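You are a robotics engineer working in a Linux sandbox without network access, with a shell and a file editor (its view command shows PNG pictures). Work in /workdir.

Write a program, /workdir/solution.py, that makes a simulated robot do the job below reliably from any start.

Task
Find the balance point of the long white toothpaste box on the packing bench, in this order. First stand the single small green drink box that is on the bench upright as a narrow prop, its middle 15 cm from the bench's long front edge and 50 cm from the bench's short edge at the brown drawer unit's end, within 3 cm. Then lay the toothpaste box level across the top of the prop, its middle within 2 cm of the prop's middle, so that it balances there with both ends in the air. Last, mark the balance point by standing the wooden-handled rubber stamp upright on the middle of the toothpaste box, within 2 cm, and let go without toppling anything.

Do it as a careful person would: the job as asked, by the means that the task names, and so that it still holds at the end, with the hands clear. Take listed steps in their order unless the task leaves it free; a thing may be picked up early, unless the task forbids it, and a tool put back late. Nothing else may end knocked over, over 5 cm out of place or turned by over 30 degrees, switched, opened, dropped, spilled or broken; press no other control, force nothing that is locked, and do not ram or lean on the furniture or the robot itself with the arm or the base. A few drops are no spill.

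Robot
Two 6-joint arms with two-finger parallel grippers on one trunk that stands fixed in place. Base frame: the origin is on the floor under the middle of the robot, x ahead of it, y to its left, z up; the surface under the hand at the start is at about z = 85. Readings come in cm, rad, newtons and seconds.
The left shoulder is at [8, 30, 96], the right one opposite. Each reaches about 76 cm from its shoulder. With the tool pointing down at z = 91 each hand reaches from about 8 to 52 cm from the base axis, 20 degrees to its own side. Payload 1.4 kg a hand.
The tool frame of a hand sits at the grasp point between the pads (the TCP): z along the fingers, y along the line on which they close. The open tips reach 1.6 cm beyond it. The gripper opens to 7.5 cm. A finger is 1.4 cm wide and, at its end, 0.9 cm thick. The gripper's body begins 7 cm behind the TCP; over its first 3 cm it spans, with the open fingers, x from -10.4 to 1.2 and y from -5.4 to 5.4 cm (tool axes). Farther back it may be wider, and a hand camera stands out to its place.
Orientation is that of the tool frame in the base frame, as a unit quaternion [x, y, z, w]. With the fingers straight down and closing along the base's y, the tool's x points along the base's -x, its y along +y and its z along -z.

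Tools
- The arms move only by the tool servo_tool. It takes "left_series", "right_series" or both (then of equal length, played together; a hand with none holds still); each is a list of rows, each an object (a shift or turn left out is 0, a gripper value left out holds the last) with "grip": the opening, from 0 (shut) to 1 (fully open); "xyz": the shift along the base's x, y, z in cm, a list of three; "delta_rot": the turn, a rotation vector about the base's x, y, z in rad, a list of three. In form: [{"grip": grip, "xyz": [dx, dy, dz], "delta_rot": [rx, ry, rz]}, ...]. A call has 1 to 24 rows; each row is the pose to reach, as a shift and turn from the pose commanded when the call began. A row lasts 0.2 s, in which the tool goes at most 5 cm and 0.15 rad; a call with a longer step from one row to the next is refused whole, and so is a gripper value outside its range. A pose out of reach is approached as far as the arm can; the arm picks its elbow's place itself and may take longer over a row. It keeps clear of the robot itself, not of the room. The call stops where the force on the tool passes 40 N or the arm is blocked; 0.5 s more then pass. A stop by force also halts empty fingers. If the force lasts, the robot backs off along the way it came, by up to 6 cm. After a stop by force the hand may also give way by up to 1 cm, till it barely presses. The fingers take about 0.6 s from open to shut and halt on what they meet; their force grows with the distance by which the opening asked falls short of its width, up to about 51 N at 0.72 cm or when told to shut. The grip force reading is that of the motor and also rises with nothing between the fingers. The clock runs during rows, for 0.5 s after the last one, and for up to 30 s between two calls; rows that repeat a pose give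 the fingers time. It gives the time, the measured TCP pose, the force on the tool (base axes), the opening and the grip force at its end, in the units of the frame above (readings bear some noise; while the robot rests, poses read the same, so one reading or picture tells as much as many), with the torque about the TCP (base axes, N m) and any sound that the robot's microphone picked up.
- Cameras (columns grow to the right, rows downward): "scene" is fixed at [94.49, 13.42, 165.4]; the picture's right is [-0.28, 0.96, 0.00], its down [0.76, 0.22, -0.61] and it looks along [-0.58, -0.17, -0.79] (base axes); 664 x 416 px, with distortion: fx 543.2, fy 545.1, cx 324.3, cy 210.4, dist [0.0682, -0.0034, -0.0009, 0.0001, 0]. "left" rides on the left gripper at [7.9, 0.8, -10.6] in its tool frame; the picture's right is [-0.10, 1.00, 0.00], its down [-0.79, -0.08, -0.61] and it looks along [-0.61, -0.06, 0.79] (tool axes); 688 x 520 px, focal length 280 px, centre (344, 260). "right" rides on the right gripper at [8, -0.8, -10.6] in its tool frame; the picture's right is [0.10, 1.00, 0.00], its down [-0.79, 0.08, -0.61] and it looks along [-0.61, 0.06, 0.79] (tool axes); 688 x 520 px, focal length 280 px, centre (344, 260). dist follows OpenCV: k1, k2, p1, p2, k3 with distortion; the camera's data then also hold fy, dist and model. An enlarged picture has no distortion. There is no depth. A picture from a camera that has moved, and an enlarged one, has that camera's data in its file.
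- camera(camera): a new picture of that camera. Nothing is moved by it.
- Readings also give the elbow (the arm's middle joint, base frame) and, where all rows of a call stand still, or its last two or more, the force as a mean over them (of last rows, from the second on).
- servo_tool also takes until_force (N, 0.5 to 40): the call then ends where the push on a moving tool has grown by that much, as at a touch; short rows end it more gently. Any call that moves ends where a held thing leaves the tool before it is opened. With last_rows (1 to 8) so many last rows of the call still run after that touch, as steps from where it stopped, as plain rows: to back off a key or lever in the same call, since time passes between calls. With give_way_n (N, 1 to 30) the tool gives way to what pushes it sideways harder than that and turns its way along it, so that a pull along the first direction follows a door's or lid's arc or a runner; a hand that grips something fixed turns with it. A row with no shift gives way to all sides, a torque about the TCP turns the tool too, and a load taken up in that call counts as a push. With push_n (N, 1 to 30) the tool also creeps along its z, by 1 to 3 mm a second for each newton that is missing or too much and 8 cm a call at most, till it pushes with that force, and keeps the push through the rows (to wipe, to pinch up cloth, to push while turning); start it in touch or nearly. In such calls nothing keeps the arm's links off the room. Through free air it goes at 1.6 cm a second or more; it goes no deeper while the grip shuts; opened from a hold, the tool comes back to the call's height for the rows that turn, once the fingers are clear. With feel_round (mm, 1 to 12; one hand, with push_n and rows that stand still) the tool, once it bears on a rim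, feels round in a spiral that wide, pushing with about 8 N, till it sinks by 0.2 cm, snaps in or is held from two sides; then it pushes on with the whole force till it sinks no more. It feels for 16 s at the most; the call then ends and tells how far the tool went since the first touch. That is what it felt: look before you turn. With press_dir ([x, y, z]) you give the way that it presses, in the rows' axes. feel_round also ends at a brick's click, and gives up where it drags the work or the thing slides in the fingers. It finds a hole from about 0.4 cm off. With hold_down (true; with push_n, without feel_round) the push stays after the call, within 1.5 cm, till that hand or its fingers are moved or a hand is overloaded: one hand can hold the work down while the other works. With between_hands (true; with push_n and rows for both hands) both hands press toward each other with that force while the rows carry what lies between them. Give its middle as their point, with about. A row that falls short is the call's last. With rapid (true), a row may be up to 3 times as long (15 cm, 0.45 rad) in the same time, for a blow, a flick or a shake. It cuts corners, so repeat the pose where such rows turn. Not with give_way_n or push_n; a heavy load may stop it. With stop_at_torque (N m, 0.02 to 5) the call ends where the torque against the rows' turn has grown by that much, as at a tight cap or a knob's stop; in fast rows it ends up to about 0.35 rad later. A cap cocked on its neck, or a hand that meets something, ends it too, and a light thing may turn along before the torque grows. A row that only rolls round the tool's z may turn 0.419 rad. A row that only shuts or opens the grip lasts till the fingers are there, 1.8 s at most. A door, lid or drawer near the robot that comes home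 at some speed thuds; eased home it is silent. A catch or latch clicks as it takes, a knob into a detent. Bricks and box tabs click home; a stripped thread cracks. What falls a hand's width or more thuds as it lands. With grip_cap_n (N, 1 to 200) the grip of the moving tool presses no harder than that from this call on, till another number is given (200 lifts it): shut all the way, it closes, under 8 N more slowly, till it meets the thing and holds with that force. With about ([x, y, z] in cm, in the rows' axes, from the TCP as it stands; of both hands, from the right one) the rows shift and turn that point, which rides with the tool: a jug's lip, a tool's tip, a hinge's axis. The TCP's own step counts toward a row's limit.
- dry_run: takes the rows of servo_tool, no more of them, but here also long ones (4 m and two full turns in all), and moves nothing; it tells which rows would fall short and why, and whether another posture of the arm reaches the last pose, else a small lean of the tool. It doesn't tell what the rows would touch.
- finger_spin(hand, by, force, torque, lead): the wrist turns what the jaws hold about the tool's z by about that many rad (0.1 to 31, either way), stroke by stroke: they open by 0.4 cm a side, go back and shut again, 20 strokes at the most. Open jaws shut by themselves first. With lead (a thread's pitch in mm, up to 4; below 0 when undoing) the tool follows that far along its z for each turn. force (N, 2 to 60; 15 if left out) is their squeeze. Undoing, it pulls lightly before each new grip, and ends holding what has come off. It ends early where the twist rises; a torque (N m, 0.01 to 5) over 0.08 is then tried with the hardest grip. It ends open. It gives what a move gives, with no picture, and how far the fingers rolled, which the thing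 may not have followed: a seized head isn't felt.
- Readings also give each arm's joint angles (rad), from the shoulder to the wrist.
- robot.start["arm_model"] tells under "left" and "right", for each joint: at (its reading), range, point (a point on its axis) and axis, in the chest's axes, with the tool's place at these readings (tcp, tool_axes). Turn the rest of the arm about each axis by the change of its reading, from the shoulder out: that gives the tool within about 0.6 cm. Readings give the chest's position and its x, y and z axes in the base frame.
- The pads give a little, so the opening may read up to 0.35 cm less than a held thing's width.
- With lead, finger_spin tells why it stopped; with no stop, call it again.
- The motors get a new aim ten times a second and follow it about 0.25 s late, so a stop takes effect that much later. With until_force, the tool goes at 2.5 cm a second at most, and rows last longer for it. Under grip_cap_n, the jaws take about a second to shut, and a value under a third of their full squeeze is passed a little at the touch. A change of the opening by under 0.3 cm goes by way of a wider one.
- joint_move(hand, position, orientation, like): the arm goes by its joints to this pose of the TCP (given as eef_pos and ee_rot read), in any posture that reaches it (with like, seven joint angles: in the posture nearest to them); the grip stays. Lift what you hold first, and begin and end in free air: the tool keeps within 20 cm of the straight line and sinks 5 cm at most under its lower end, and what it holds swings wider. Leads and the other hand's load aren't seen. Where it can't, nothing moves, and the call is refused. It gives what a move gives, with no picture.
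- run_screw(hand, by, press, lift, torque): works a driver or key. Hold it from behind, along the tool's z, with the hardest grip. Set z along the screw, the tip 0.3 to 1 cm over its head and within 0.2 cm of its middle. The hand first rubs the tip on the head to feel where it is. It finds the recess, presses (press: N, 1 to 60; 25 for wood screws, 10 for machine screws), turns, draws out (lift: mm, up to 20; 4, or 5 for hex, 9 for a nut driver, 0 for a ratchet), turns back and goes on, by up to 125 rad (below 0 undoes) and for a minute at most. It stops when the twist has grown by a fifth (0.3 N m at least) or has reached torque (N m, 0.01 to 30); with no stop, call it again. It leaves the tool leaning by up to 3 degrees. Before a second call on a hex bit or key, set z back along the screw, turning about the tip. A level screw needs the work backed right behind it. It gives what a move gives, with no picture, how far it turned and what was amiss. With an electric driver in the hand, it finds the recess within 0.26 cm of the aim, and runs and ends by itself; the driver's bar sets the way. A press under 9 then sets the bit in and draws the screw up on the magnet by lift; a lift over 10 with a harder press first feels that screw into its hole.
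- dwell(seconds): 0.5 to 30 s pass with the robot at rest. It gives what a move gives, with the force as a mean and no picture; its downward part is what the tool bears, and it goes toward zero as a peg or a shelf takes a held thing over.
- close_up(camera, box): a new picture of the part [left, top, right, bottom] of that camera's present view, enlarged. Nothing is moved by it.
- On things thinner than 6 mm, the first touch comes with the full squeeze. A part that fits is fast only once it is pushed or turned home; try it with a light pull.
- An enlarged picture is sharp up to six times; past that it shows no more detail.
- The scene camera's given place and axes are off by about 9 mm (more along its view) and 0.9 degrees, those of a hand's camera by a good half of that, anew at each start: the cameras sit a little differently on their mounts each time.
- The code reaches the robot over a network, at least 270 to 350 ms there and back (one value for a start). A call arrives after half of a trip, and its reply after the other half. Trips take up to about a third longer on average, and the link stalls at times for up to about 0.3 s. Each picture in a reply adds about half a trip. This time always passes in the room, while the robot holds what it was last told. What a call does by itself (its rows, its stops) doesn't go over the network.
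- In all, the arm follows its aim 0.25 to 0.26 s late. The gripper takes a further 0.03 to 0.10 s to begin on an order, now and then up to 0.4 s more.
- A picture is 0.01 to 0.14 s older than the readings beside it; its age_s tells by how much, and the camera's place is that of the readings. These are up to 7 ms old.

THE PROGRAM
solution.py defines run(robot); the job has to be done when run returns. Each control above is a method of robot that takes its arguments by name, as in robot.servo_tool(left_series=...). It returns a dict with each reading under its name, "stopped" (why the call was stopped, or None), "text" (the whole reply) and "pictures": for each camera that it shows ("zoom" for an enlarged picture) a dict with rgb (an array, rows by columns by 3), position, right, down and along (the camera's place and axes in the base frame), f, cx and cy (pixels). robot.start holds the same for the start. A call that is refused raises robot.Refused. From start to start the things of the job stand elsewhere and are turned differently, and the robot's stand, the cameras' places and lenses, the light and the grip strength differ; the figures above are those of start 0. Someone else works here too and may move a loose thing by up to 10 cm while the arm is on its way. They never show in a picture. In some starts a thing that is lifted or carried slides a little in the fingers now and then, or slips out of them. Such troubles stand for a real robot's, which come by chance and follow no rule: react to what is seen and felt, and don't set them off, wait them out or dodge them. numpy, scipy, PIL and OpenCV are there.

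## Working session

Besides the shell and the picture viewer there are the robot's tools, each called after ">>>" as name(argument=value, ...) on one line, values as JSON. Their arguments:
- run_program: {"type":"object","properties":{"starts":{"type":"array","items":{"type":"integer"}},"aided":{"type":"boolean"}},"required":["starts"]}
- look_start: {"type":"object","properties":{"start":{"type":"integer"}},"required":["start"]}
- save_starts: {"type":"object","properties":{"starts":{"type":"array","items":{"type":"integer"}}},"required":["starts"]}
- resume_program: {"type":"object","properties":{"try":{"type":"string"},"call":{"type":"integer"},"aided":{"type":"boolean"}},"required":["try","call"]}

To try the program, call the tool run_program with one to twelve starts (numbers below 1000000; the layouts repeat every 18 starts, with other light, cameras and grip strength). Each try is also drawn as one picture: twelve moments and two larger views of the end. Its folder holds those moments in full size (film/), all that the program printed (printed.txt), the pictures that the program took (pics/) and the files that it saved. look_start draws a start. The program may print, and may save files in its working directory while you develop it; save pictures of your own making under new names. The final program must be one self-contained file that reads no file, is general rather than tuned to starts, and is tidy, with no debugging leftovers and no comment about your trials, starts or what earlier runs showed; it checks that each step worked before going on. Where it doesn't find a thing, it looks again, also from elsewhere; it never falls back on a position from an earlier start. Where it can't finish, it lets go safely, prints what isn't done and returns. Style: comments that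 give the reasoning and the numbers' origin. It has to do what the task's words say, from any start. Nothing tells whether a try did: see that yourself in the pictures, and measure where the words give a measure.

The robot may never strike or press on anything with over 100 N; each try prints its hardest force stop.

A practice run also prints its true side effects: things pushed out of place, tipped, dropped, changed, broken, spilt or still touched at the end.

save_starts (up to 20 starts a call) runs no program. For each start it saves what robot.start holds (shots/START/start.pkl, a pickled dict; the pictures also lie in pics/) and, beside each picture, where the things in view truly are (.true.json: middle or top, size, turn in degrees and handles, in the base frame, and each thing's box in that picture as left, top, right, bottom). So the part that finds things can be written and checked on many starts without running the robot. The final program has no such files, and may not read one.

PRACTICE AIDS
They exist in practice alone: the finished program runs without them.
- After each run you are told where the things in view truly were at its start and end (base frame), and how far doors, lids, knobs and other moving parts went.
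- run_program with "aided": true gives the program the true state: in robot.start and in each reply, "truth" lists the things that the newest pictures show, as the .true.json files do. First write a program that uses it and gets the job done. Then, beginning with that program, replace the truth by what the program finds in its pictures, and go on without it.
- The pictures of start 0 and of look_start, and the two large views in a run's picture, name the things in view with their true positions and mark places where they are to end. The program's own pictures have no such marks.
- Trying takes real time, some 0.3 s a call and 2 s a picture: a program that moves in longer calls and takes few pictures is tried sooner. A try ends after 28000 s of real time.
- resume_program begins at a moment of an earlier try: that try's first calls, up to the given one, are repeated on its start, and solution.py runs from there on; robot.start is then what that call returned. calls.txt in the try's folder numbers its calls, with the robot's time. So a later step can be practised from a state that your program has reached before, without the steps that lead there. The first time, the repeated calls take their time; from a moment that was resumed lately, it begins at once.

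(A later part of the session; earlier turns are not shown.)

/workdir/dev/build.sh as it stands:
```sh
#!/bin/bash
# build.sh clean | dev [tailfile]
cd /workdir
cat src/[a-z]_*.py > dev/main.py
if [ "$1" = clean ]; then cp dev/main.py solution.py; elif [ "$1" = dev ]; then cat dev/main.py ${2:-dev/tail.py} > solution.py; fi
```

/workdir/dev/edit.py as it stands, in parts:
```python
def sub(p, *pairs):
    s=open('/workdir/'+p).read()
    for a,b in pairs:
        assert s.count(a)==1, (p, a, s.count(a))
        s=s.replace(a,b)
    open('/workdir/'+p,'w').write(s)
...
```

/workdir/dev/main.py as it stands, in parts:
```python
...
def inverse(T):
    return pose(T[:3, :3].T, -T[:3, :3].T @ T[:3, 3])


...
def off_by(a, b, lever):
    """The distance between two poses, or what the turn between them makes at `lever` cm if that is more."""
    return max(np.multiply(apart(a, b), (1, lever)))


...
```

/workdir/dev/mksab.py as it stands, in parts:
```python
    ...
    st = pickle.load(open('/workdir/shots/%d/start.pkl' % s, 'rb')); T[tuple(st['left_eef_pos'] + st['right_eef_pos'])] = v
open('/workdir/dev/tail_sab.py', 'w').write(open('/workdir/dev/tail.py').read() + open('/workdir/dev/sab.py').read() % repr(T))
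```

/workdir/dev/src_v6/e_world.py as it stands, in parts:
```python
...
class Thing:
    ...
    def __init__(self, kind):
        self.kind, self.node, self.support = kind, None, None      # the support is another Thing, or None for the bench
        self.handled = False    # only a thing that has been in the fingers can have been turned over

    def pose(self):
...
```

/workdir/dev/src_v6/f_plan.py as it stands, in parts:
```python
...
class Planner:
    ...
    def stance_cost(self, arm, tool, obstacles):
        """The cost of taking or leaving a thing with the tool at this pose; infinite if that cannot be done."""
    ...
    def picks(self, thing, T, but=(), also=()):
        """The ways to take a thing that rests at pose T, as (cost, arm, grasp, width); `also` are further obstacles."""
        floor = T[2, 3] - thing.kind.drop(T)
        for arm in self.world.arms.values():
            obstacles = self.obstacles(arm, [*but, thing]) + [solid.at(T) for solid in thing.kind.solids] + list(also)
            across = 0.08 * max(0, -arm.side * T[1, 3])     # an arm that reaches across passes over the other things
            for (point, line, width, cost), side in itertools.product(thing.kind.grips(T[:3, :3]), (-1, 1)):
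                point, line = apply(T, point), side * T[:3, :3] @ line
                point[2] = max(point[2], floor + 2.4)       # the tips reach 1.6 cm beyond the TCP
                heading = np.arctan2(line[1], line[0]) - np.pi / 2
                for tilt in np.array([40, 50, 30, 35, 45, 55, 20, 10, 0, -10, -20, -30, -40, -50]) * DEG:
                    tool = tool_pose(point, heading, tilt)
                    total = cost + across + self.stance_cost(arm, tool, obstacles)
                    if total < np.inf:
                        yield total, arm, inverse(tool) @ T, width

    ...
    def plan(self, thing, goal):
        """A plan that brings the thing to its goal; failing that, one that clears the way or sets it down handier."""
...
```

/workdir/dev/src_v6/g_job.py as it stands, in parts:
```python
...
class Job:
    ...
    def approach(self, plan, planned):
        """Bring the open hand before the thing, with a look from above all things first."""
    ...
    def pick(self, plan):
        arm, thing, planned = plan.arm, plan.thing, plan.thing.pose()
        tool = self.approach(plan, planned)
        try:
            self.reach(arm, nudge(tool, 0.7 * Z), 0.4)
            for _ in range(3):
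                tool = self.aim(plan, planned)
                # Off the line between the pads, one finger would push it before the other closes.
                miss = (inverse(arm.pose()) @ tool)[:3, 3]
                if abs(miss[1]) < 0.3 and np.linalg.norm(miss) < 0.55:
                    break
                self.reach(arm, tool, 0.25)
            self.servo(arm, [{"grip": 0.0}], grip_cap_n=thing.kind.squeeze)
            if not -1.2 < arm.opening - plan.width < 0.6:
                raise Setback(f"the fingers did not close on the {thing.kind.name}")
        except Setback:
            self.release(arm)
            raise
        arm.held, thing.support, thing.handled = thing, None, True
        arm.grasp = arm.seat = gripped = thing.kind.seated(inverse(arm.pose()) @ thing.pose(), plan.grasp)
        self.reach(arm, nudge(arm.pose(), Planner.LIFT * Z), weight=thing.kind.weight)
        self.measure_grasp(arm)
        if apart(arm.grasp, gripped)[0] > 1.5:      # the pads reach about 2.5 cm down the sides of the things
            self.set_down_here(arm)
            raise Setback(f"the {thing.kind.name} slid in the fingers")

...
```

View /workdir/view/ov.png

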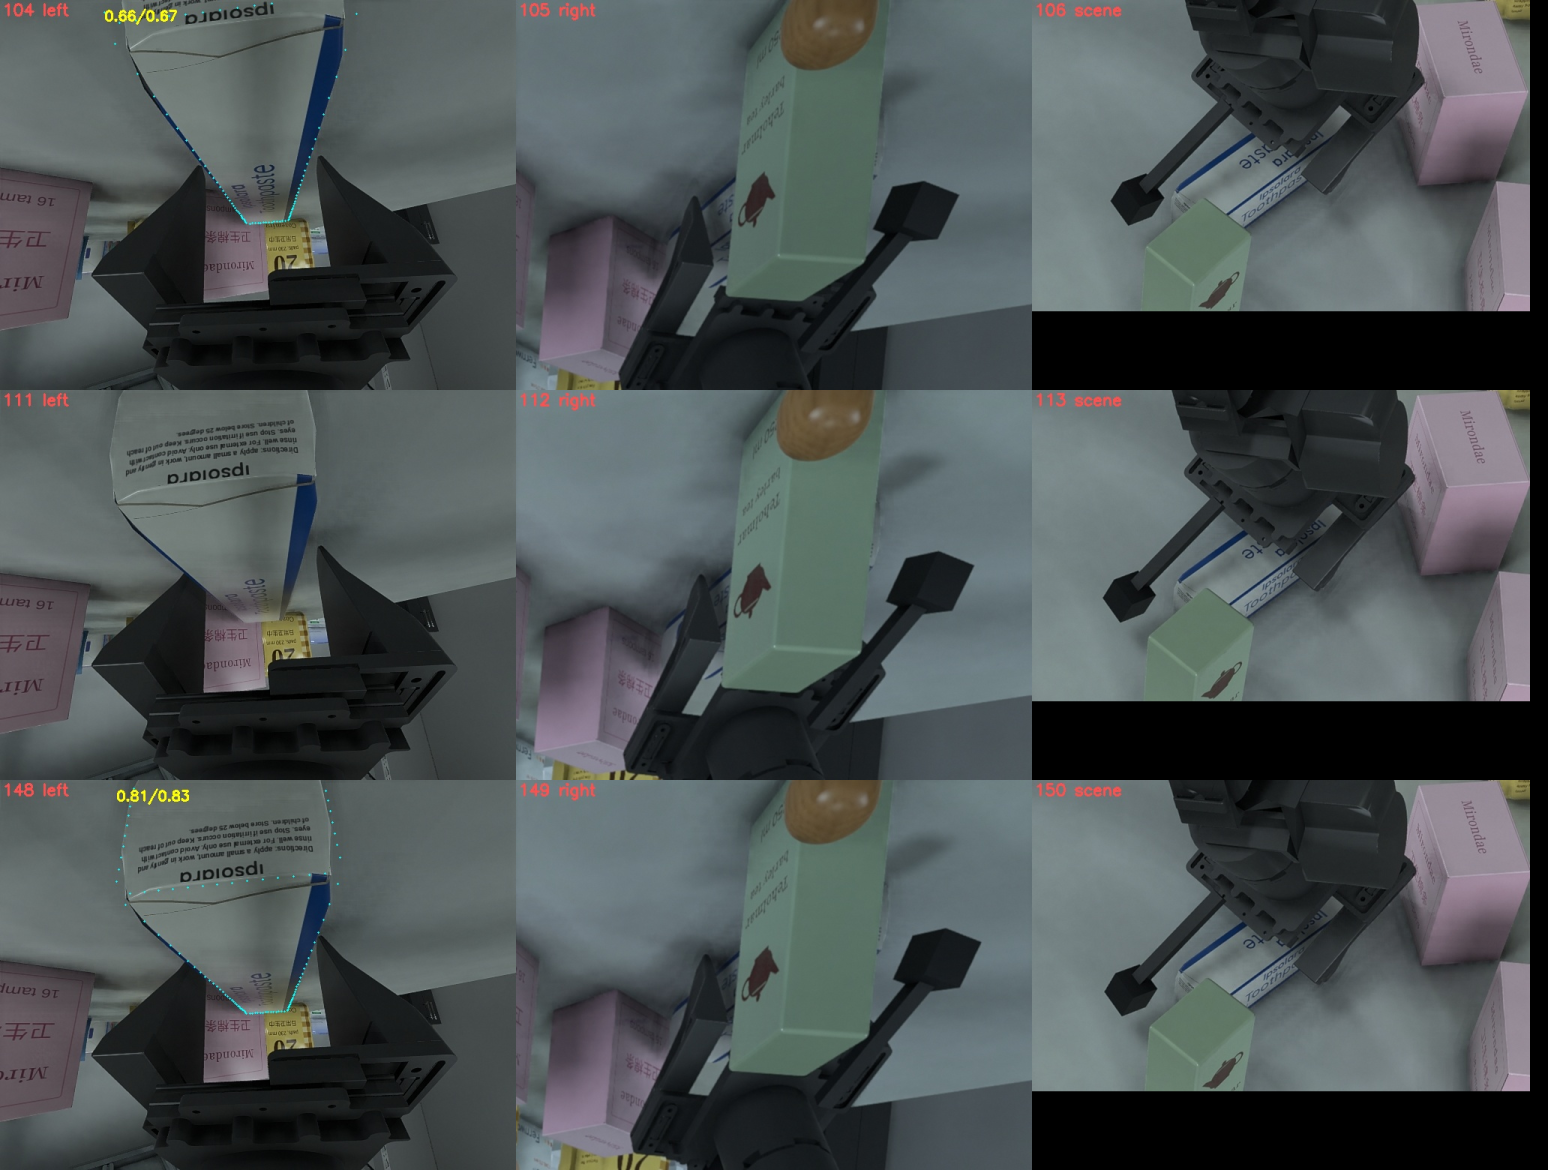

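```bash
cd /workdir && cat > /tmp/e.py <<'EOF'
import sys; sys.path.insert(0,'/workdir/dev')
from edit import *
sub('src/e_world.py',
("        self.handled = False    # only a thing that has been in the fingers can have been turned over\n",
 "        self.handled = False    # only a thing that has been in the fingers can have been turned over\n"
 "        self.tried = []         # the tool's poses in which taking it has been tried since it was last held\n"))
sub('src/f_plan.py',
("""                    total = cost + across + self.stance_cost(arm, tool, obstacles)
""", """                    # What spoilt a grip once, such as the hand's hiding the thing, may well do so again.
                    failures = sum(off_by(tool, before, 8) < 1.5 for before in thing.tried)
                    total = cost + across + 2 * failures + self.stance_cost(arm, tool, obstacles)
"""))
sub('src/g_job.py',
("""        tool = self.approach(plan, planned)
        try:
""", """        thing.tried.append(planned @ inverse(plan.grasp))
        tool = self.approach(plan, planned)
        try:
"""),
("        arm.held, thing.support, thing.handled = thing, None, True\n",
 "        arm.held, thing.support, thing.handled, thing.tried = thing, None, True, []\n"))
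EOF
python /tmp/e.py && dev/build.sh dev && awk 'length>120' dev/main.py; cat dev/mksab.py; cat dev/sab.py | head -70; ls shots
```

```text
import sys, pickle
sc = eval(sys.argv[1]); T = {}
for s, v in sc.items():
    st = pickle.load(open('/workdir/shots/%d/start.pkl' % s, 'rb')); T[tuple(st['left_eef_pos'] + st['right_eef_pos'])] = v
open('/workdir/dev/tail_sab.py', 'w').write(open('/workdir/dev/tail.py').read() + open('/workdir/dev/sab.py').read() % repr(T))


# ---- sabotage (development only): drop the thing once during its carry
_SAB = %s
_done = []
_travel = Job.travel
def _sab_travel(j, arm, T):
    sc = _SAB.get(tuple(j.robot.start['left_eef_pos'] + j.robot.start['right_eef_pos']), [])
    for k, (name, share, height, tilt) in enumerate(sc):
        if arm.held and arm.held.kind.name.startswith(name) and k not in _done:
            _done.append(k)
            A = arm.pose()
            if share < 1:
                M = pose(rotation(share * rotvec(T[:3, :3] @ A[:3, :3].T)) @ A[:3, :3], A[:3, 3] + share * (T[:3, 3] - A[:3, 3]))
                M[2, 3] = A[2, 3] + height
            else: M = nudge(T, height * Z)
            for sign in (1, -1):
                if arm.solve(M @ pose(rotation(sign * tilt * DEG * Y)), arm.joints, 0.1) is not None: M = M @ pose(rotation(sign * tilt * DEG * Y)); break
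            _travel(j, arm, M)
            _p('SABOTAGE', name, _d(arm.pose() @ arm.grasp))
            j.robot.servo_tool(**{arm.hand + '_series': [{'grip': min(1, (arm.opening + 1.5) / 7.5)}] * 4})
            j.servo(arm, [{'grip': 0.0}])
    return _travel(j, arm, T)
Job.travel = _sab_travel
0
1
10
100
101
102
103
104
105
106
107
108
109
11
110
111
112
113
114
115
116
117
12
13
14
15
16
17
2
3
4
5
6
7
8
9
```

```bash
cd /workdir && for f in runs/0{15,16,17,18,19,20,21}_*/trace.txt; do grep -B4 "SETBACK.*\(slipped\|slid\)" $f | grep -v SABOT | grep -v "^--" | sed "s|^|$(dirname $f | cut -d/ -f2) |" | grep -v emblem | cut -c1-170; done | grep -v "^01[56]" | head -70; grep -h " slid " runs/0{17,18,19,20,21}_*/trace.txt | grep -v SETBACK | awk '{print $NF}' | sort -n | tail -25 | tr '\n' ' '
```

```text
017_start203 [ 44  86s]   held (54.8 -2.2 91.4 y58 l4.3) r0.90 l0.82 s0.85 grasp [4.13 0.14 3.19]
017_start203 [ 44  86s]   slid 3.21
017_start203 [ 46  93s]   lowered gap -0.28
017_start203 [ 48  97s]     reach right (52.9 -5.7 103.3 y-120 l133.1) miss [ 0.34  0.2  -0.04] 0.3 deg
017_start203 [ 48  97s] SETBACK the drink box slid in the fingers
017_start203 [ 77 139s]   slid 2.68
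017_start203 [ 80 146s]   lowered gap -0.20
017_start203 [ 81 149s]    TEXT ["right hand out of reach, approached as far as the arm can: row 1 (row 1: the arm can't take that pose from this posture; short by 0.0 cm
017_start203 [ 83 153s]     reach right (51.7 -7.1 100.6 y-122 l125.1) miss [-0.23 -0.03 -0.21] 0.8 deg
017_start203 [ 83 153s] SETBACK the drink box slid in the fingers
017_start205 [118 239s]   held (56.7 24.3 88.0 y173 l1.3) l0.90 r0.86 s0.89 grasp [ 2.38 -0.09  2.3 ]
017_start205 [118 239s]   slid 2.19
017_start205 [122 249s]   lowered gap 0.26
017_start205 [125 254s]     reach left (52.2 25.0 97.4 y173 l134.4) miss [-0.02 -0.08  0.22] 0.2 deg
017_start205 [125 254s] SETBACK the toothpaste box slid in the fingers
018_start213 [150 279s]     reach left (39.4 25.9 91.4 y159 l144.8) miss [-0.34  0.03 -0.7 ] 1.2 deg
018_start213 [153 279s]   held (39.0 26.0 89.6 y159 l1.3) l0.62 r0.81 s0.77 grasp [ 0.46 -0.01  0.95]
018_start213 [153 279s]   slid 0.14
018_start213 [153 279s] picked width 4.07
018_start213 [155 292s] SETBACK the toothpaste box slipped out of the fingers
019_start235 [ 97 174s]     reach left (52.9 22.2 90.8 y135 l135.0) miss [-0.01  0.12 -0.14] 0.4 deg
019_start235 [100 174s]   held (52.8 22.5 90.0 y-45 l1.0) l0.78 r0.81 grasp [ 0.25 -0.12  0.35]
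019_start235 [100 174s]   slid 0.18
019_start235 [100 174s] picked width 4.09
019_start235 [102 187s] SETBACK the toothpaste box slipped out of the fingers
020_start208 [ 44 100s]   held (52.6 3.1 91.4 y-6 l5.2) l0.91 r0.86 s0.82 grasp [3.85 0.04 2.8 ] true [52.0, 3.6, 91.5] yNone tNone err [ 0.55 -0.51 -0.05]
020_start208 [ 44 100s]   slid 2.71
020_start208 [ 45 106s]   lowered gap -0.01
020_start208 [ 48 111s]     reach left (49.0 3.1 102.8 y174 l133.8) miss [-0.12  0.24 -0.07] 0.4 deg
020_start208 [ 48 111s] SETBACK the drink box slid in the fingers
020_start208 [ 81 168s]   held (51.3 3.6 92.3 y174 l4.5) l0.93 r0.88 s0.83 grasp [3.13 0.06 2.14] true [50.8, 4.2, 92.2] yNone tNone err [ 0.47 -0.6   0.12]
020_start208 [ 81 168s]   slid 1.93
020_start208 [ 84 176s]   lowered gap 0.01
020_start208 [ 87 182s]     reach left (47.6 3.7 102.3 y176 l133.9) miss [-0.32  0.17 -0.06] 0.4 deg
020_start208 [ 87 182s] SETBACK the drink box slid in the fingers
020_start219 [ 39  91s]   slid 2.82
020_start219 [ 40  98s]   lowered gap -0.14
020_start219 [ 41 100s]    TEXT ["right hand out of reach, approached as far as the arm can: row 1 (row 1: the arm can't take that pose from this posture; short by 0.0 cm
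020_start219 [ 44 105s]     reach right (61.7 -13.1 100.7 y-128 l124.7) miss [ 0.01 -0.02  0.62] 0.6 deg
020_start219 [ 44 105s] SETBACK the drink box slid in the fingers
020_start219 [158 314s]     reach left (59.6 29.0 91.2 y112 l134.7) miss [0.05 0.01 0.06] 0.5 deg
020_start219 [161 314s]   held (59.6 29.1 90.4 y-68 l0.2) l0.80 r0.90 s0.68 grasp [ 0.43 -0.06  0.71] true [59.9, 27.3, 90.5] y-69.0 t0 err [-0.31  1.83 -0.06]
020_start219 [161 314s]   slid 0.32
020_start219 [161 314s] picked width 4.06
020_start219 [163 325s] SETBACK the toothpaste box slipped out of the fingers
020_start219 [202 400s]     reach left (57.0 20.7 90.4 y111 l135.4) miss [0.02 0.05 0.15] 0.1 deg
020_start219 [205 400s]   held (56.9 20.6 90.4 y-69 l0.9) l0.73 r0.86 s0.88 grasp [-0.13 -0.07  0.31] true [57.1, 18.8, 90.4] y-71.0 t0 err [-0.19  1.77 -0.01]
020_start219 [205 400s]   slid 0.32
020_start219 [205 400s] picked width 4.13
020_start219 [207 412s] SETBACK the toothpaste box slipped out of the fingers
021_start232 [ 45 119s]   held (60.5 -6.0 91.3 y124 l3.5) r0.86 l0.86 s0.88 grasp [ 4.22 -0.01  2.36]
021_start232 [ 45 119s]   slid 2.52
021_start232 [ 47 126s]   lowered gap -0.18
021_start232 [ 50 131s]     reach right (56.9 -8.7 102.8 y-144 l122.1) miss [-0.19 -0.05  0.28] 0.2 deg
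021_start232 [ 50 131s] SETBACK the drink box slid in the fingers
0.45 0.46 0.47 0.50 0.50 0.52 0.55 0.58 0.58 0.59 0.70 0.71 0.75 0.75 0.76 0.80 0.89 0.92 1.93 2.19 2.52 2.68 2.71 2.82 3.21 
```

```bash
cd /workdir && rm -rf dev/src_v7 && cp -r src dev/src_v7 && python dev/mksab.py "{109:[('stamp',0.3,6,70)],110:[('stamp',0.5,12,50)],111:[('drink',0.4,3,35)],112:[('tooth',0.8,14,10)],113:[('stamp',1,3,35)],114:[('drink',0.5,6,20)]}" && dev/build.sh dev dev/tail_sab.py
```

```text
(no output)
```

>>> run_program(starts=[109,110,111,112,113,114], aided=true)

```text
start 109: the program ran to its end; ended at 565 s after 261 calls; force stops 0; side effects: none; picture: runs/022_start109/film.png
truly, at the start (base frame, cm): barley tea drink box middle [57.1, 2.4, 91.2], turned 43.0 degrees; packing bench top [67.5, -21.0, 85.0], turned -90.0 degrees; toothpaste box middle [52.4, 21.4, 86.9], turned -46.0 degrees; rubber stamp middle [48.4, -15.8, 88.9], turned 4.0 degrees; scale power switch middle [58.9, -31.2, 87.2], turned to -9.0 degrees (shut -9.0, open 9.0); bench scale tare button middle [58.9, -42.5, 86.9], slid to -0.0 (shut 0.0, open 0.2); pink tampon box middle [65.5, 21.0, 90.0], turned -87.0 degrees; bench scale middle [67.5, -37.0, 85.9], turned -90.0 degrees; pink tampon box middle [67.0, 5.0, 90.0], turned -99.0 degrees; goods-in card middle [65.5, -55.5, 85.0], turned -87.0 degrees
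truly, at the end (base frame, cm): barley tea drink box middle [45.1, 4.0, 91.2]; packing bench top [67.5, -21.0, 85.0], turned -90.0 degrees; toothpaste box middle [45.0, 4.0, 99.3], turned -2.0 degrees; rubber stamp middle [45.3, 3.8, 105.1], turned -11.0 degrees; scale power switch middle [58.9, -31.2, 87.2], turned to -9.0 degrees (shut -9.0, open 9.0); bench scale tare button middle [58.9, -42.5, 86.9], slid to -0.0 (shut 0.0, open 0.2); pink tampon box middle [65.5, 21.0, 90.0], turned -87.0 degrees; bench scale middle [67.5, -37.0, 85.9], turned -90.0 degrees; yellow pad pack middle [74.0, 37.0, 90.4], turned -76.0 degrees; goods-in card middle [65.5, -55.5, 85.0], turned -87.0 degrees
truly, parts that move: scale power switch turns from -9 (shut) to 9 (open) degrees: -9 at the start, -9 to -9 on the way, -9 at the end; bench scale tare button slides from 0 (shut) to 2 (open) mm: -0 at the start, -0 to -0 on the way, -0 at the end; reader power switch turns from -9 (shut) to 9 (open) degrees: -9 at the start, -9 to -9 on the way, -9 at the end; reader clear key slides from 0 (shut) to 3 (open) mm: -0 at the start, -0 to -0 on the way, -0 at the end
Setback: the toothpaste box is not where it was
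Setback: the stamp slipped out of the fingers
Done: the toothpaste box balances on the prop, and the stamp stands on its middle.
calls 261 cpu 329

start 110: the program crashed; ended at 1312 s after 701 calls; force stops 0; side effects: stamp was dropped, not set down; picture: runs/022_start110/film.png
truly, at the start (base frame, cm): barley tea drink box middle [62.5, -17.2, 91.2], turned -13.0 degrees; packing bench top [72.5, -26.0, 85.0], turned -90.0 degrees; toothpaste box middle [55.2, 13.7, 86.9], turned 162.0 degrees; rubber stamp middle [43.1, -25.1, 88.9], turned 39.0 degrees; scale power switch middle [63.9, -36.2, 87.2], turned to -9.0 degrees (shut -9.0, open 9.0); pink tampon box middle [70.5, 16.0, 90.0], turned -87.0 degrees; bench scale tare button middle [63.9, -47.5, 86.9], slid to -0.0 (shut 0.0, open 0.2); bench scale middle [72.5, -42.0, 85.9], turned -90.0 degrees; pink tampon box middle [72.0, 0.0, 90.0], turned -99.0 degrees
truly, at the end (base frame, cm): barley tea drink box middle [50.3, -0.6, 91.2]; packing bench top [72.5, -26.0, 85.0], turned -90.0 degrees; toothpaste box middle [50.5, -0.6, 99.3], turned 163.0 degrees; scale power switch middle [63.9, -36.2, 87.2], turned to -9.0 degrees (shut -9.0, open 9.0); bench scale tare button middle [63.9, -47.5, 86.9], slid to -0.0 (shut 0.0, open 0.2); pink tampon box middle [70.5, 16.0, 90.0], turned -87.0 degrees; bench scale middle [72.5, -42.0, 85.9], turned -90.0 degrees
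truly, parts that move: scale power switch turns from -9 (shut) to 9 (open) degrees: -9 at the start, -9 to -9 on the way, -9 at the end; bench scale tare button slides from 0 (shut) to 2 (open) mm: -0 at the start, -0 to -0 on the way, -0 at the end; reader power switch turns from -9 (shut) to 9 (open) degrees: -9 at the start, -9 to -9 on the way, -9 at the end; printer power switch turns from -9 (shut) to 9 (open) degrees: -9 at the start, -9 to -9 on the way, -9 at the end; reader clear key slides from 0 (shut) to 3 (open) mm: -0 at the start, -0 to -0 on the way, -0 at the end; printer lid latch slides from 0 (shut) to 7 (open) mm: -0 at the start, -0 to -0 on the way, -0 at the end; print key slides from 0 (shut) to 3 (open) mm: -0 at the start, -0 to -0 on the way, -0 at the end
Setback: the toothpaste box slid in the fingers
Setback: the stamp slipped out of the fingers
Setback: not found: stamp
Setback: not found: stamp
Setback: not found: stamp
calls 701 cpu 710
Traceback (most recent call last):
  File "solution.py", line 1882, in run
    try: _run(_L)
         ~~~~^^^^
  File "solution.py", line 1791, in run
    job.do()
    ~~~~~~^^
  File "solution.py", line 1780, in do
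    if any(self.attempt(self.round) for _ in range(self.ROUNDS)):
       ~~~^^^^^^^^^^^^^^^^^^^^^^^^^^^^^^^^^^^^^^^^^^^^^^^^^^^^^^
  File "solution.py", line 1780, in <genexpr>
    if any(self.attempt(self.round) for _ in range(self.ROUNDS)):
           ~~~~~~~~~~~~^^^^^^^^^^^^
  File "solution.py", line 1765, in attempt
    return step(*arguments)
  File "solution.py", line 1753, in round
    self.survey()
    ~~~~~~~~~~~^^
  File "solution.py", line 1532, in survey
    self.visit(arm, self.HOME)
    ~~~~~~~~~~^^^^^^^^^^^^^^^^
  File "solution.py", line 1469, in visit
    self.travel(arm, T)
    ~~~~~~~~~~~^^^^^^^^
  File "solution.py", line 1907, in _sab_travel
    return _travel(j, arm, T)
  File "solution.py", line 1463, in travel
    self.reach(arm, arm.pose(joints), 1.2, 2.5 if arm.held else 3.5)
    ~~~~~~~~~~^^^^^^^^^^^^^^^^^^^^^^^^^^^^^^^^^^^^^^^^^^^^^^^^^^^^^^
  File "solution.py", line 1836, in new
    r = old(self, *a, **k)
  File "solution.py", line 1451, in reach
    self.move(arm, goal, pace, weight)
    ~~~~~~~~~^^^^^^^^^^^^^^^^^^^^^^^^^
  File "solution.py", line 1438, in move
    self.servo(arm, [{"xyz": (T[:3, 3] - origin[:3, 3]).tolist(),
    ~~~~~~~~~~^^^^^^^^^^^^^^^^^^^^^^^^^^^^^^^^^^^^^^^^^^^^^^^^^^^
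  File "solution.py", line 1410, in servo
    reply = self.robot.servo_tool(**{arm.hand + "_series": rows}, **options)
  File "solution.py", line 1818, in call
    if s.n > 700: raise RuntimeError('call cap')
                  ^^^^^^^^^^^^^^^^^^^^^^^^^^^^^^
RuntimeError: call cap

start 111: the program ran to its end; ended at 487 s after 268 calls; force stops 0; side effects: none; picture: runs/022_start111/film.png
truly, at the start (base frame, cm): barley tea drink box middle [63.9, -9.3, 91.2], turned 52.0 degrees; packing bench top [72.5, -21.0, 85.0], turned -90.0 degrees; toothpaste box middle [56.9, 19.5, 86.9], turned -69.0 degrees; rubber stamp middle [45.5, -21.6, 88.9], turned 136.0 degrees; pink tampon box middle [70.5, 21.0, 90.0], turned -87.0 degrees; bench scale middle [72.5, -37.0, 85.9], turned -90.0 degrees; yellow pad pack middle [79.0, 37.0, 90.4], turned -76.0 degrees; goods-in card middle [70.5, -55.5, 85.0], turned -87.0 degrees; pink tampon box middle [72.0, 5.0, 90.0], turned -99.0 degrees
truly, at the end (base frame, cm): barley tea drink box middle [50.2, 3.7, 91.2]; packing bench top [72.5, -21.0, 85.0], turned -90.0 degrees; toothpaste box middle [56.9, 19.5, 86.9], turned -69.0 degrees; rubber stamp middle [45.5, -21.6, 88.9], turned 136.0 degrees; pink tampon box middle [72.0, 5.0, 90.0], turned -99.0 degrees; pink tampon box middle [70.5, 21.0, 90.0], turned -87.0 degrees; blue liner pack middle [86.0, 1.0, 89.1], turned -86.0 degrees; yellow pad pack middle [84.0, 19.0, 90.4], turned -95.0 degrees; scale power switch middle [63.9, -31.2, 87.2], turned to -9.0 degrees (shut -9.0, open 9.0); yellow pad pack middle [79.0, 37.0, 90.4], turned -76.0 degrees
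truly, parts that move: scale power switch turns from -9 (shut) to 9 (open) degrees: -9 at the start, -9 to -9 on the way, -9 at the end; bench scale tare button slides from 0 (shut) to 2 (open) mm: -0 at the start, -0 to -0 on the way, -0 at the end; reader power switch turns from -9 (shut) to 9 (open) degrees: -9 at the start, -9 to -9 on the way, -9 at the end; printer power switch turns from -9 (shut) to 9 (open) degrees: -9 at the start, -9 to -9 on the way, -9 at the end; reader clear key slides from 0 (shut) to 3 (open) mm: -0 at the start, -0 to -0 on the way, -0 at the end; printer lid latch slides from 0 (shut) to 7 (open) mm: -0 at the start, -0 to -0 on the way, -0 at the end; print key slides from 0 (shut) to 3 (open) mm: -0 at the start, -0 to -0 on the way, -0 at the end
Setback: the drink box slipped out of the fingers
Setback: no clear way for the right arm
Setback: no clear way for the right arm
Setback: no clear way for the right arm
Setback: no clear way for the right arm
Setback: no clear way for the right arm
Setback: no clear way for the right arm
Setback: no clear way for the right arm
Setback: no clear way for the right arm
Setback: no clear way for the right arm
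Setback: no clear way for the right arm
Setback: no clear way for the right arm
Not done: the placing of the toothpaste box, the stamp.
calls 268 cpu 232

start 112: the program ran to its end; ended at 522 s after 248 calls; force stops 0; side effects: none; picture: runs/022_start112/film.png
truly, at the start (base frame, cm): barley tea drink box middle [62.2, -8.1, 91.2], turned 56.0 degrees; toothpaste box middle [55.1, 11.9, 86.9], turned -162.0 degrees; rubber stamp middle [42.6, -12.9, 88.9], turned -22.0 degrees; pink tampon box middle [70.5, 16.0, 90.0], turned -87.0 degrees; yellow pad pack middle [79.0, 32.0, 90.4], turned -76.0 degrees; goods-in card middle [70.5, -60.5, 85.0], turned -87.0 degrees; pink tampon box middle [72.0, 0.0, 90.0], turned -99.0 degrees
truly, at the end (base frame, cm): barley tea drink box middle [50.0, -1.9, 91.2]; packing bench top [72.5, -26.0, 85.0], turned -90.0 degrees; toothpaste box middle [50.0, -2.0, 99.3], turned 172.0 degrees; rubber stamp middle [50.4, -2.9, 105.1], turned 6.0 degrees; scale power switch middle [63.9, -36.2, 87.2], turned to -9.0 degrees (shut -9.0, open 9.0); bench scale tare button middle [63.9, -47.5, 86.9], slid to -0.0 (shut 0.0, open 0.2); pink tampon box middle [70.5, 16.0, 90.0], turned -87.0 degrees
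truly, parts that move: scale power switch turns from -9 (shut) to 9 (open) degrees: -9 at the start, -9 to -9 on the way, -9 at the end; bench scale tare button slides from 0 (shut) to 2 (open) mm: -0 at the start, -0 to -0 on the way, -0 at the end; reader power switch turns from -9 (shut) to 9 (open) degrees: -9 at the start, -9 to -9 on the way, -9 at the end; reader clear key slides from 0 (shut) to 3 (open) mm: -0 at the start, -0 to -0 on the way, -0 at the end; printer power switch turns from -9 (shut) to 9 (open) degrees: -9 at the start, -9 to -9 on the way, -9 at the end
Setback: the toothpaste box slipped out of the fingers
Done: the toothpaste box balances on the prop, and the stamp stands on its middle.
calls 248 cpu 276

start 113: the program ran to its end; ended at 631 s after 282 calls; force stops 0; side effects: none; picture: runs/022_start113/film.png
truly, at the start (base frame, cm): barley tea drink box middle [54.7, -2.5, 91.2], turned -121.0 degrees; packing bench top [67.5, -21.0, 85.0], turned -90.0 degrees; toothpaste box middle [51.0, 21.2, 86.9], turned -62.0 degrees; rubber stamp middle [36.4, -12.5, 88.9], turned -74.0 degrees; scale power switch middle [58.9, -31.2, 87.2], turned to -9.0 degrees (shut -9.0, open 9.0); bench scale tare button middle [58.9, -42.5, 86.9], slid to -0.0 (shut 0.0, open 0.2); pink tampon box middle [65.5, 21.0, 90.0], turned -87.0 degrees; bench scale middle [67.5, -37.0, 85.9], turned -90.0 degrees; goods-in card middle [65.5, -55.5, 85.0], turned -87.0 degrees; pink tampon box middle [67.0, 5.0, 90.0], turned -99.0 degrees
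truly, at the end (base frame, cm): barley tea drink box middle [45.2, 3.5, 91.2]; packing bench top [67.5, -21.0, 85.0], turned -90.0 degrees; toothpaste box middle [45.7, 3.2, 99.3], turned 12.0 degrees; rubber stamp middle [45.9, 3.8, 105.1], turned 160.0 degrees; scale power switch middle [58.9, -31.2, 87.2], turned to -9.0 degrees (shut -9.0, open 9.0); bench scale tare button middle [58.9, -42.5, 86.9], slid to -0.0 (shut 0.0, open 0.2); pink tampon box middle [65.5, 21.0, 90.0], turned -87.0 degrees; bench scale middle [67.5, -37.0, 85.9], turned -90.0 degrees; yellow pad pack middle [74.0, 37.0, 90.4], turned -76.0 degrees; goods-in card middle [65.5, -55.5, 85.0], turned -87.0 degrees
truly, parts that move: scale power switch turns from -9 (shut) to 9 (open) degrees: -9 at the start, -9 to -9 on the way, -9 at the end; bench scale tare button slides from 0 (shut) to 2 (open) mm: -0 at the start, -0 to -0 on the way, -0 at the end; reader power switch turns from -9 (shut) to 9 (open) degrees: -9 at the start, -9 to -9 on the way, -9 at the end; reader clear key slides from 0 (shut) to 3 (open) mm: -0 at the start, -0 to -0 on the way, -0 at the end; printer power switch turns from -9 (shut) to 9 (open) degrees: -9 at the start, -9 to -9 on the way, -9 at the end; print key slides from 0 (shut) to 3 (open) mm: -0 at the start, -0 to -0 on the way, -0 at the end; printer lid latch slides from 0 (shut) to 7 (open) mm: -0 at the start, -0 to -0 on the way, -0 at the end; ink pad lid turns from 0 (shut) to 175 (open) degrees: -0 at the start, -0 to -0 on the way, -0 at the end
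Setback: the stamp slipped out of the fingers
Done: the toothpaste box balances on the prop, and the stamp stands on its middle.
calls 282 cpu 286

start 114: the program ran to its end; ended at 659 s after 284 calls; force stops 0; side effects: none; picture: runs/022_start114/film.png
truly, at the start (base frame, cm): barley tea drink box middle [53.7, -16.5, 91.2], turned 179.0 degrees; packing bench top [67.5, -21.0, 85.0], turned -90.0 degrees; toothpaste box middle [51.0, 19.5, 86.9], turned -32.0 degrees; rubber stamp middle [43.3, -17.6, 88.9], turned 69.0 degrees; scale power switch middle [58.9, -31.2, 87.2], turned to -9.0 degrees (shut -9.0, open 9.0); bench scale tare button middle [58.9, -42.5, 86.9], slid to -0.0 (shut 0.0, open 0.2); pink tampon box middle [65.5, 21.0, 90.0], turned -87.0 degrees; bench scale middle [67.5, -37.0, 85.9], turned -90.0 degrees; goods-in card middle [65.5, -55.5, 85.0], turned -87.0 degrees; pink tampon box middle [67.0, 5.0, 90.0], turned -99.0 degrees; yellow pad pack middle [79.0, 19.0, 90.4], turned -95.0 degrees
truly, at the end (base frame, cm): barley tea drink box middle [45.2, 3.9, 91.2]; packing bench top [67.5, -21.0, 85.0], turned -90.0 degrees; toothpaste box middle [45.0, 3.6, 99.3], turned -24.0 degrees; rubber stamp middle [45.0, 3.6, 105.1], turned 154.0 degrees; scale power switch middle [58.9, -31.2, 87.2], turned to -9.0 degrees (shut -9.0, open 9.0); bench scale tare button middle [58.9, -42.5, 86.9], slid to -0.0 (shut 0.0, open 0.2); pink tampon box middle [65.5, 21.0, 90.0], turned -87.0 degrees; bench scale middle [67.5, -37.0, 85.9], turned -90.0 degrees; yellow pad pack middle [74.0, 37.0, 90.4], turned -76.0 degrees; goods-in card middle [65.5, -55.5, 85.0], turned -87.0 degrees
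truly, parts that move: scale power switch turns from -9 (shut) to 9 (open) degrees: -9 at the start, -9 to -9 on the way, -9 at the end; bench scale tare button slides from 0 (shut) to 2 (open) mm: -0 at the start, -0 to -0 on the way, -0 at the end; printer power switch turns from -9 (shut) to 9 (open) degrees: -9 at the start, -9 to -9 on the way, -9 at the end; reader power switch turns from -9 (shut) to 9 (open) degrees: -9 at the start, -9 to -9 on the way, -9 at the end; reader clear key slides from 0 (shut) to 3 (open) mm: -0 at the start, -0 to -0 on the way, -0 at the end; print key slides from 0 (shut) to 3 (open) mm: -0 at the start, -0 to -0 on the way, -0 at the end; printer lid latch slides from 0 (shut) to 7 (open) mm: -0 at the start, -0 to -0 on the way, -0 at the end
Setback: the drink box slipped out of the fingers
Setback: the toothpaste box is not where it was
Setback: the toothpaste box slipped out of the fingers
Done: the toothpaste box balances on the prop, and the stamp stands on its middle.
calls 284 cpu 467
```

```bash
cd /workdir && grep -v "emblem" runs/022_start111/trace.txt | sed -n '/SABOTAGE/,/SETBACK no clear/p' | cut -c1-190 | grep -v "^        " | head -70; echo; grep -v "emblem" runs/022_start110/trace.txt | sed -n '/SABOTAGE/,/SETBACK not found/p' | cut -c1-170 | grep -v "reach\|FAILED" | head -14
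```

```text
[ 52 101s] SABOTAGE drink (60.4 -2.4 98.0 y46 l35.5)
[ 54 107s] SETBACK the drink box slipped out of the fingers
[ 56 111s]     reach right (59.7 -3.3 109.9 y19 l85.1) miss [ 0.19 -0.09  0.09] 0.1 deg
[ 65 111s]   relocate drink box (58.6 -4.7 87.6 y-82 l90.1) l0.84 s0.79 true [57.8, -5.6, 87.7] yNone tNone err [ 0.84  0.87 -0.07]
[ 65 111s] review 
[ 66 127s]     reach right (38.0 -34.0 113.0 y-142 l127.0) miss [ 0.03 -0.01  0.64] 0.3 deg
[ 66 127s] PLAN drink box right cost 9.4 tilt 35 to [ 58.14 -13.72  85.  ]
[ 67 143s]     reach right (56.0 -8.4 93.4 y-126 l145.0) miss [-0.39 -0.17  0.77] 0.9 deg
[ 70 143s]   relocate drink box (58.7 -4.7 87.6 y-78 l90.0) r0.88 l0.83 s0.79 true [57.8, -5.6, 87.7] yNone tNone err [ 0.88  0.86 -0.05]
[ 71 146s]     reach right (56.0 -8.4 93.4 y-126 l145.0) miss [ 0.04  0.01 -0.24] 0.2 deg
[ 74 146s]   relocate drink box (58.7 -4.8 87.6 y-43 l90.0) r0.89 l0.83 s0.79 true [57.8, -5.6, 87.7] yNone tNone err [ 0.89  0.85 -0.05]
[ 75 150s]     reach right (58.4 -5.2 88.3 y-126 l145.0) miss [-0.02 -0.09  0.31] 0.4 deg
[ 78 150s]   relocate drink box (58.7 -4.7 87.7 y17 l90.0) r0.77 l0.84 s0.77 true [57.8, -5.6, 87.7] yNone tNone err [ 0.95  0.9  -0.04]
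[ 80 156s]     reach right (58.5 -5.1 87.7 y-126 l145.1) miss [ 0.07  0.05 -0.03] 0.3 deg
[ 83 156s]   relocate drink box (58.8 -4.7 87.7 y9 l90.0) r0.79 l0.83 s0.74 true [57.8, -5.6, 87.7] yNone tNone err [ 0.99  0.94 -0.04]
[ 86 166s]     reach right (58.6 -5.1 90.8 y-126 l145.4) miss [0.08 0.04 0.44] 0.2 deg
[ 89 166s]   held (58.8 -4.7 91.4 y164 l90.0) r0.87 l0.80 s0.82 grasp [-0.48 -0.01  0.02] true [57.7, -5.6, 91.4] yNone tNone err [ 1.08  0.89 -0.04]
[ 89 166s]   slid 0.09
[ 89 166s] picked width 3.58
[ 90 175s]     reach right (58.1 -9.4 92.0 y-156 l145.2) miss [-0.1   0.25 -0.47] 0.8 deg
[ 91 178s]     reach right (57.7 -13.7 90.9 y174 l145.2) miss [0.19 0.06 0.17] 0.4 deg
[ 94 178s]   held (58.5 -13.1 91.6 y-160 l90.7) r0.85 l0.81 s0.86 grasp [-0.47  0.01 -0.01] true [57.3, -14.0, 91.6] yNone tNone err [1.16 0.91 0.02]
[ 96 185s]     reach right (57.8 -13.7 89.9 y175 l145.3) miss [-0.01 -0.09  0.18] 0.5 deg
[ 99 185s]   held (58.1 -13.9 90.3 y108 l90.1) r0.85 l0.81 s0.85 grasp [-0.46 -0.01 -0.01] true [57.0, -14.8, 90.3] yNone tNone err [ 1.13  0.93 -0.  ]
[ 99 185s]   lined up 2.5 [-0.01 -0.15  2.65]
[101 194s]     reach right (57.8 -13.7 88.4 y175 l145.2) miss [-0.01  0.    0.03] 0.4 deg
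[104 194s]   held (58.2 -13.8 88.7 y-166 l90.7) r0.85 l0.80 s0.86 grasp [-0.47 -0.01  0.  ] true [57.1, -14.7, 88.7] yNone tNone err [1.13 0.94 0.04]
[104 194s]   lined up 1.0 [ 0.09 -0.04  1.09]
[107 203s]   lowered gap -0.00
[111 204s]   held (58.3 -13.7 87.6 y-48 l89.8) r0.85 l0.78 s0.84 grasp [-0.53 -0.01 -0.04] true [57.1, -14.7, 87.6] yNone tNone err [1.17 0.99 0.04]
[114 215s]     reach right (53.7 -13.3 93.2 y175 l145.6) miss [-0.14 -0.12  0.03] 0.4 deg
[117 215s] review 
[118 224s]     reach right (38.0 -34.0 113.0 y-142 l127.0) miss [ 0.17 -0.12  0.21] 0.6 deg
[118 224s] PLAN drink box right cost 8.2 tilt 35 to [ 58.38 -13.74  85.  ]
[119 239s]     reach right (53.8 -13.2 102.0 y174 l145.0) miss [-0.6  -0.13  0.44] 0.7 deg
[122 239s]   relocate drink box (58.3 -13.7 87.6 y-62 l90.0) r0.87 l0.79 s0.84 true [57.1, -14.7, 87.6] yNone tNone err [1.17 0.96 0.03]
[123 244s]     reach right (53.8 -13.3 93.4 y174 l145.0) miss [0.37 0.38 0.5 ] 0.9 deg
[126 244s]   relocate drink box (58.3 -13.8 87.6 y-64 l90.0) r0.88 l0.77 s0.84 true [57.1, -14.7, 87.6] yNone tNone err [1.21 0.94 0.04]
[127 247s]     reach right (53.8 -13.3 93.4 y174 l145.0) miss [-0.12  0.04 -0.33] 0.3 deg
[130 247s]   relocate drink box (58.3 -13.8 87.6 y-84 l90.0) r0.87 l0.78 s0.84 true [57.1, -14.7, 87.6] yNone tNone err [1.25 0.93 0.03]
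[132 252s]     reach right (57.8 -13.7 88.3 y174 l145.0) miss [ 0.12  0.05 -0.02] 0.3 deg
[135 252s]   relocate drink box (58.3 -13.8 87.6 y-102 l90.0) r0.81 l0.84 s0.82 true [57.1, -14.7, 87.6] yNone tNone err [1.24 0.92 0.03]
[137 257s]     reach right (57.8 -13.7 87.6 y174 l145.0) miss [ 0.17 -0.13  0.05] 0.5 deg
[140 257s]   relocate drink box (58.4 -13.8 87.6 y-16 l89.9) r0.83 l0.81 s0.81 true [57.1, -14.7, 87.6] yNone tNone err [1.25 0.93 0.03]
[143 267s]     reach right (57.9 -13.7 90.7 y174 l144.8) miss [ 0.06 -0.02 -0.05] 0.2 deg
[146 267s]   held (58.4 -13.8 91.0 y-51 l89.7) r0.86 l0.83 s0.87 grasp [-0.49  0.01 -0.1 ] true [57.1, -14.7, 91.0] yNone tNone err [ 1.26  0.91 -0.01]
[146 267s]   slid 0.11
[146 267s] picked width 3.66
[147 275s]     reach right (58.0 -13.7 90.8 y174 l144.9) miss [-0.04 -0.08  0.06] 0.1 deg
[150 275s]   held (58.4 -13.8 91.3 y-166 l90.1) r0.86 l0.84 s0.87 grasp [-0.46  0.   -0.11] true [57.2, -14.8, 91.3] yNone tNone err [ 1.2   0.97 -0.01]
[154 283s]     reach right (58.1 -13.7 89.8 y174 l144.6) miss [-0.09  0.06  0.1 ] 0.1 deg
[157 283s]   held (58.3 -13.8 90.2 y124 l90.2) r0.85 l0.81 s0.87 grasp [-0.43  0.01 -0.14] true [57.0, -14.8, 90.2] yNone tNone err [ 1.28  1.03 -0.02]
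[157 283s]   lined up 2.5 [-0.1  -0.03  2.53]
[161 293s]     reach right (58.1 -13.7 88.3 y173 l144.6) miss [-0.15  0.01 -0.35] 0.5 deg
[164 293s]   held (58.2 -13.7 88.3 y-6 l89.6) r0.85 l0.81 s0.84 grasp [-0.42  0.01 -0.13] true [57.0, -14.7, 88.4] yNone tNone err [ 1.2   1.01 -0.07]
[164 293s]   lined up 1.0 [-0.18  0.05  0.68]
[167 301s]   lowered gap 0.04
[171 302s]   held (58.2 -13.7 87.6 y-63 l89.9) r0.86 l0.80 s0.83 grasp [-0.43  0.01 -0.16] true [57.0, -14.7, 87.6] yNone tNone err [ 1.23  1.03 -0.02]
[173 313s]     reach right (54.0 -13.1 93.9 y174 l145.0) miss [0.47 0.18 0.24] 0.8 deg
[176 313s] review 
[177 322s]     reach right (38.0 -34.0 113.0 y-142 l127.0) miss [-0.07 -0.21  0.25] 0.5 deg
[177 322s] PLAN drink box right cost 6.6 tilt 45 to [51.25  4.38 85.  ]
[178 330s]     reach right (52.8 -13.1 102.0 y174 l135.0) miss [-0.24  0.01  0.42] 0.9 deg
[181 330s]   relocate drink box (58.2 -13.7 87.6 y-63 l90.0) r0.87 l0.78 s0.83 true [57.0, -14.7, 87.6] yNone tNone err [1.25 1.01 0.  ]
[182 336s]     reach right (52.8 -13.1 92.5 y174 l135.0) miss [0.13 0.29 0.52] 0.6 deg
[185 336s]   relocate drink box (58.3 -13.7 87.6 y-121 l90.0) r0.88 l0.78 s0.83 true [57.0, -14.7, 87.6] yNone tNone err [1.26 0.99 0.01]
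[187 342s]     reach right (57.8 -13.7 88.3 y174 l135.0) miss [ 0.16  0.06 -0.08] 0.1 deg
[190 342s]   relocate drink box (58.2 -13.7 87.6 y-39 l89.9) r0.92 l0.82 s0.82 true [57.0, -14.7, 87.6] yNone tNone err [ 1.25  0.99 -0.  ]
[192 346s]     reach right (57.7 -13.7 87.6 y174 l135.0) miss [ 0.16 -0.07  0.14] 0.4 deg
[195 346s]   relocate drink box (58.3 -13.7 87.6 y-6 l89.9) r0.90 l0.81 s0.84 true [57.0, -14.7, 87.6] yNone tNone err [1.26 0.98 0.  ]

[208 418s] SABOTAGE stamp (48.7 -13.5 104.6 y91 l48.9)
[210 423s] SETBACK the stamp slipped out of the fingers
[221 427s] review 
        drink box (50.4 -1.4 91.2 y-152 l0.0) n16 true [50.3, -0.6, 91.2] yNone tNone err [ 0.1  -0.78  0.05] 
        toothpaste box (50.6 -1.3 99.3 y161 l1.1) n5 true [50.5, -0.6, 99.3] y163.0 t0 err [ 0.13 -0.73  0.03] 
        stamp MISSING [50.18 -1.78 85.  ]
[348 675s] SETBACK not found: stamp
```

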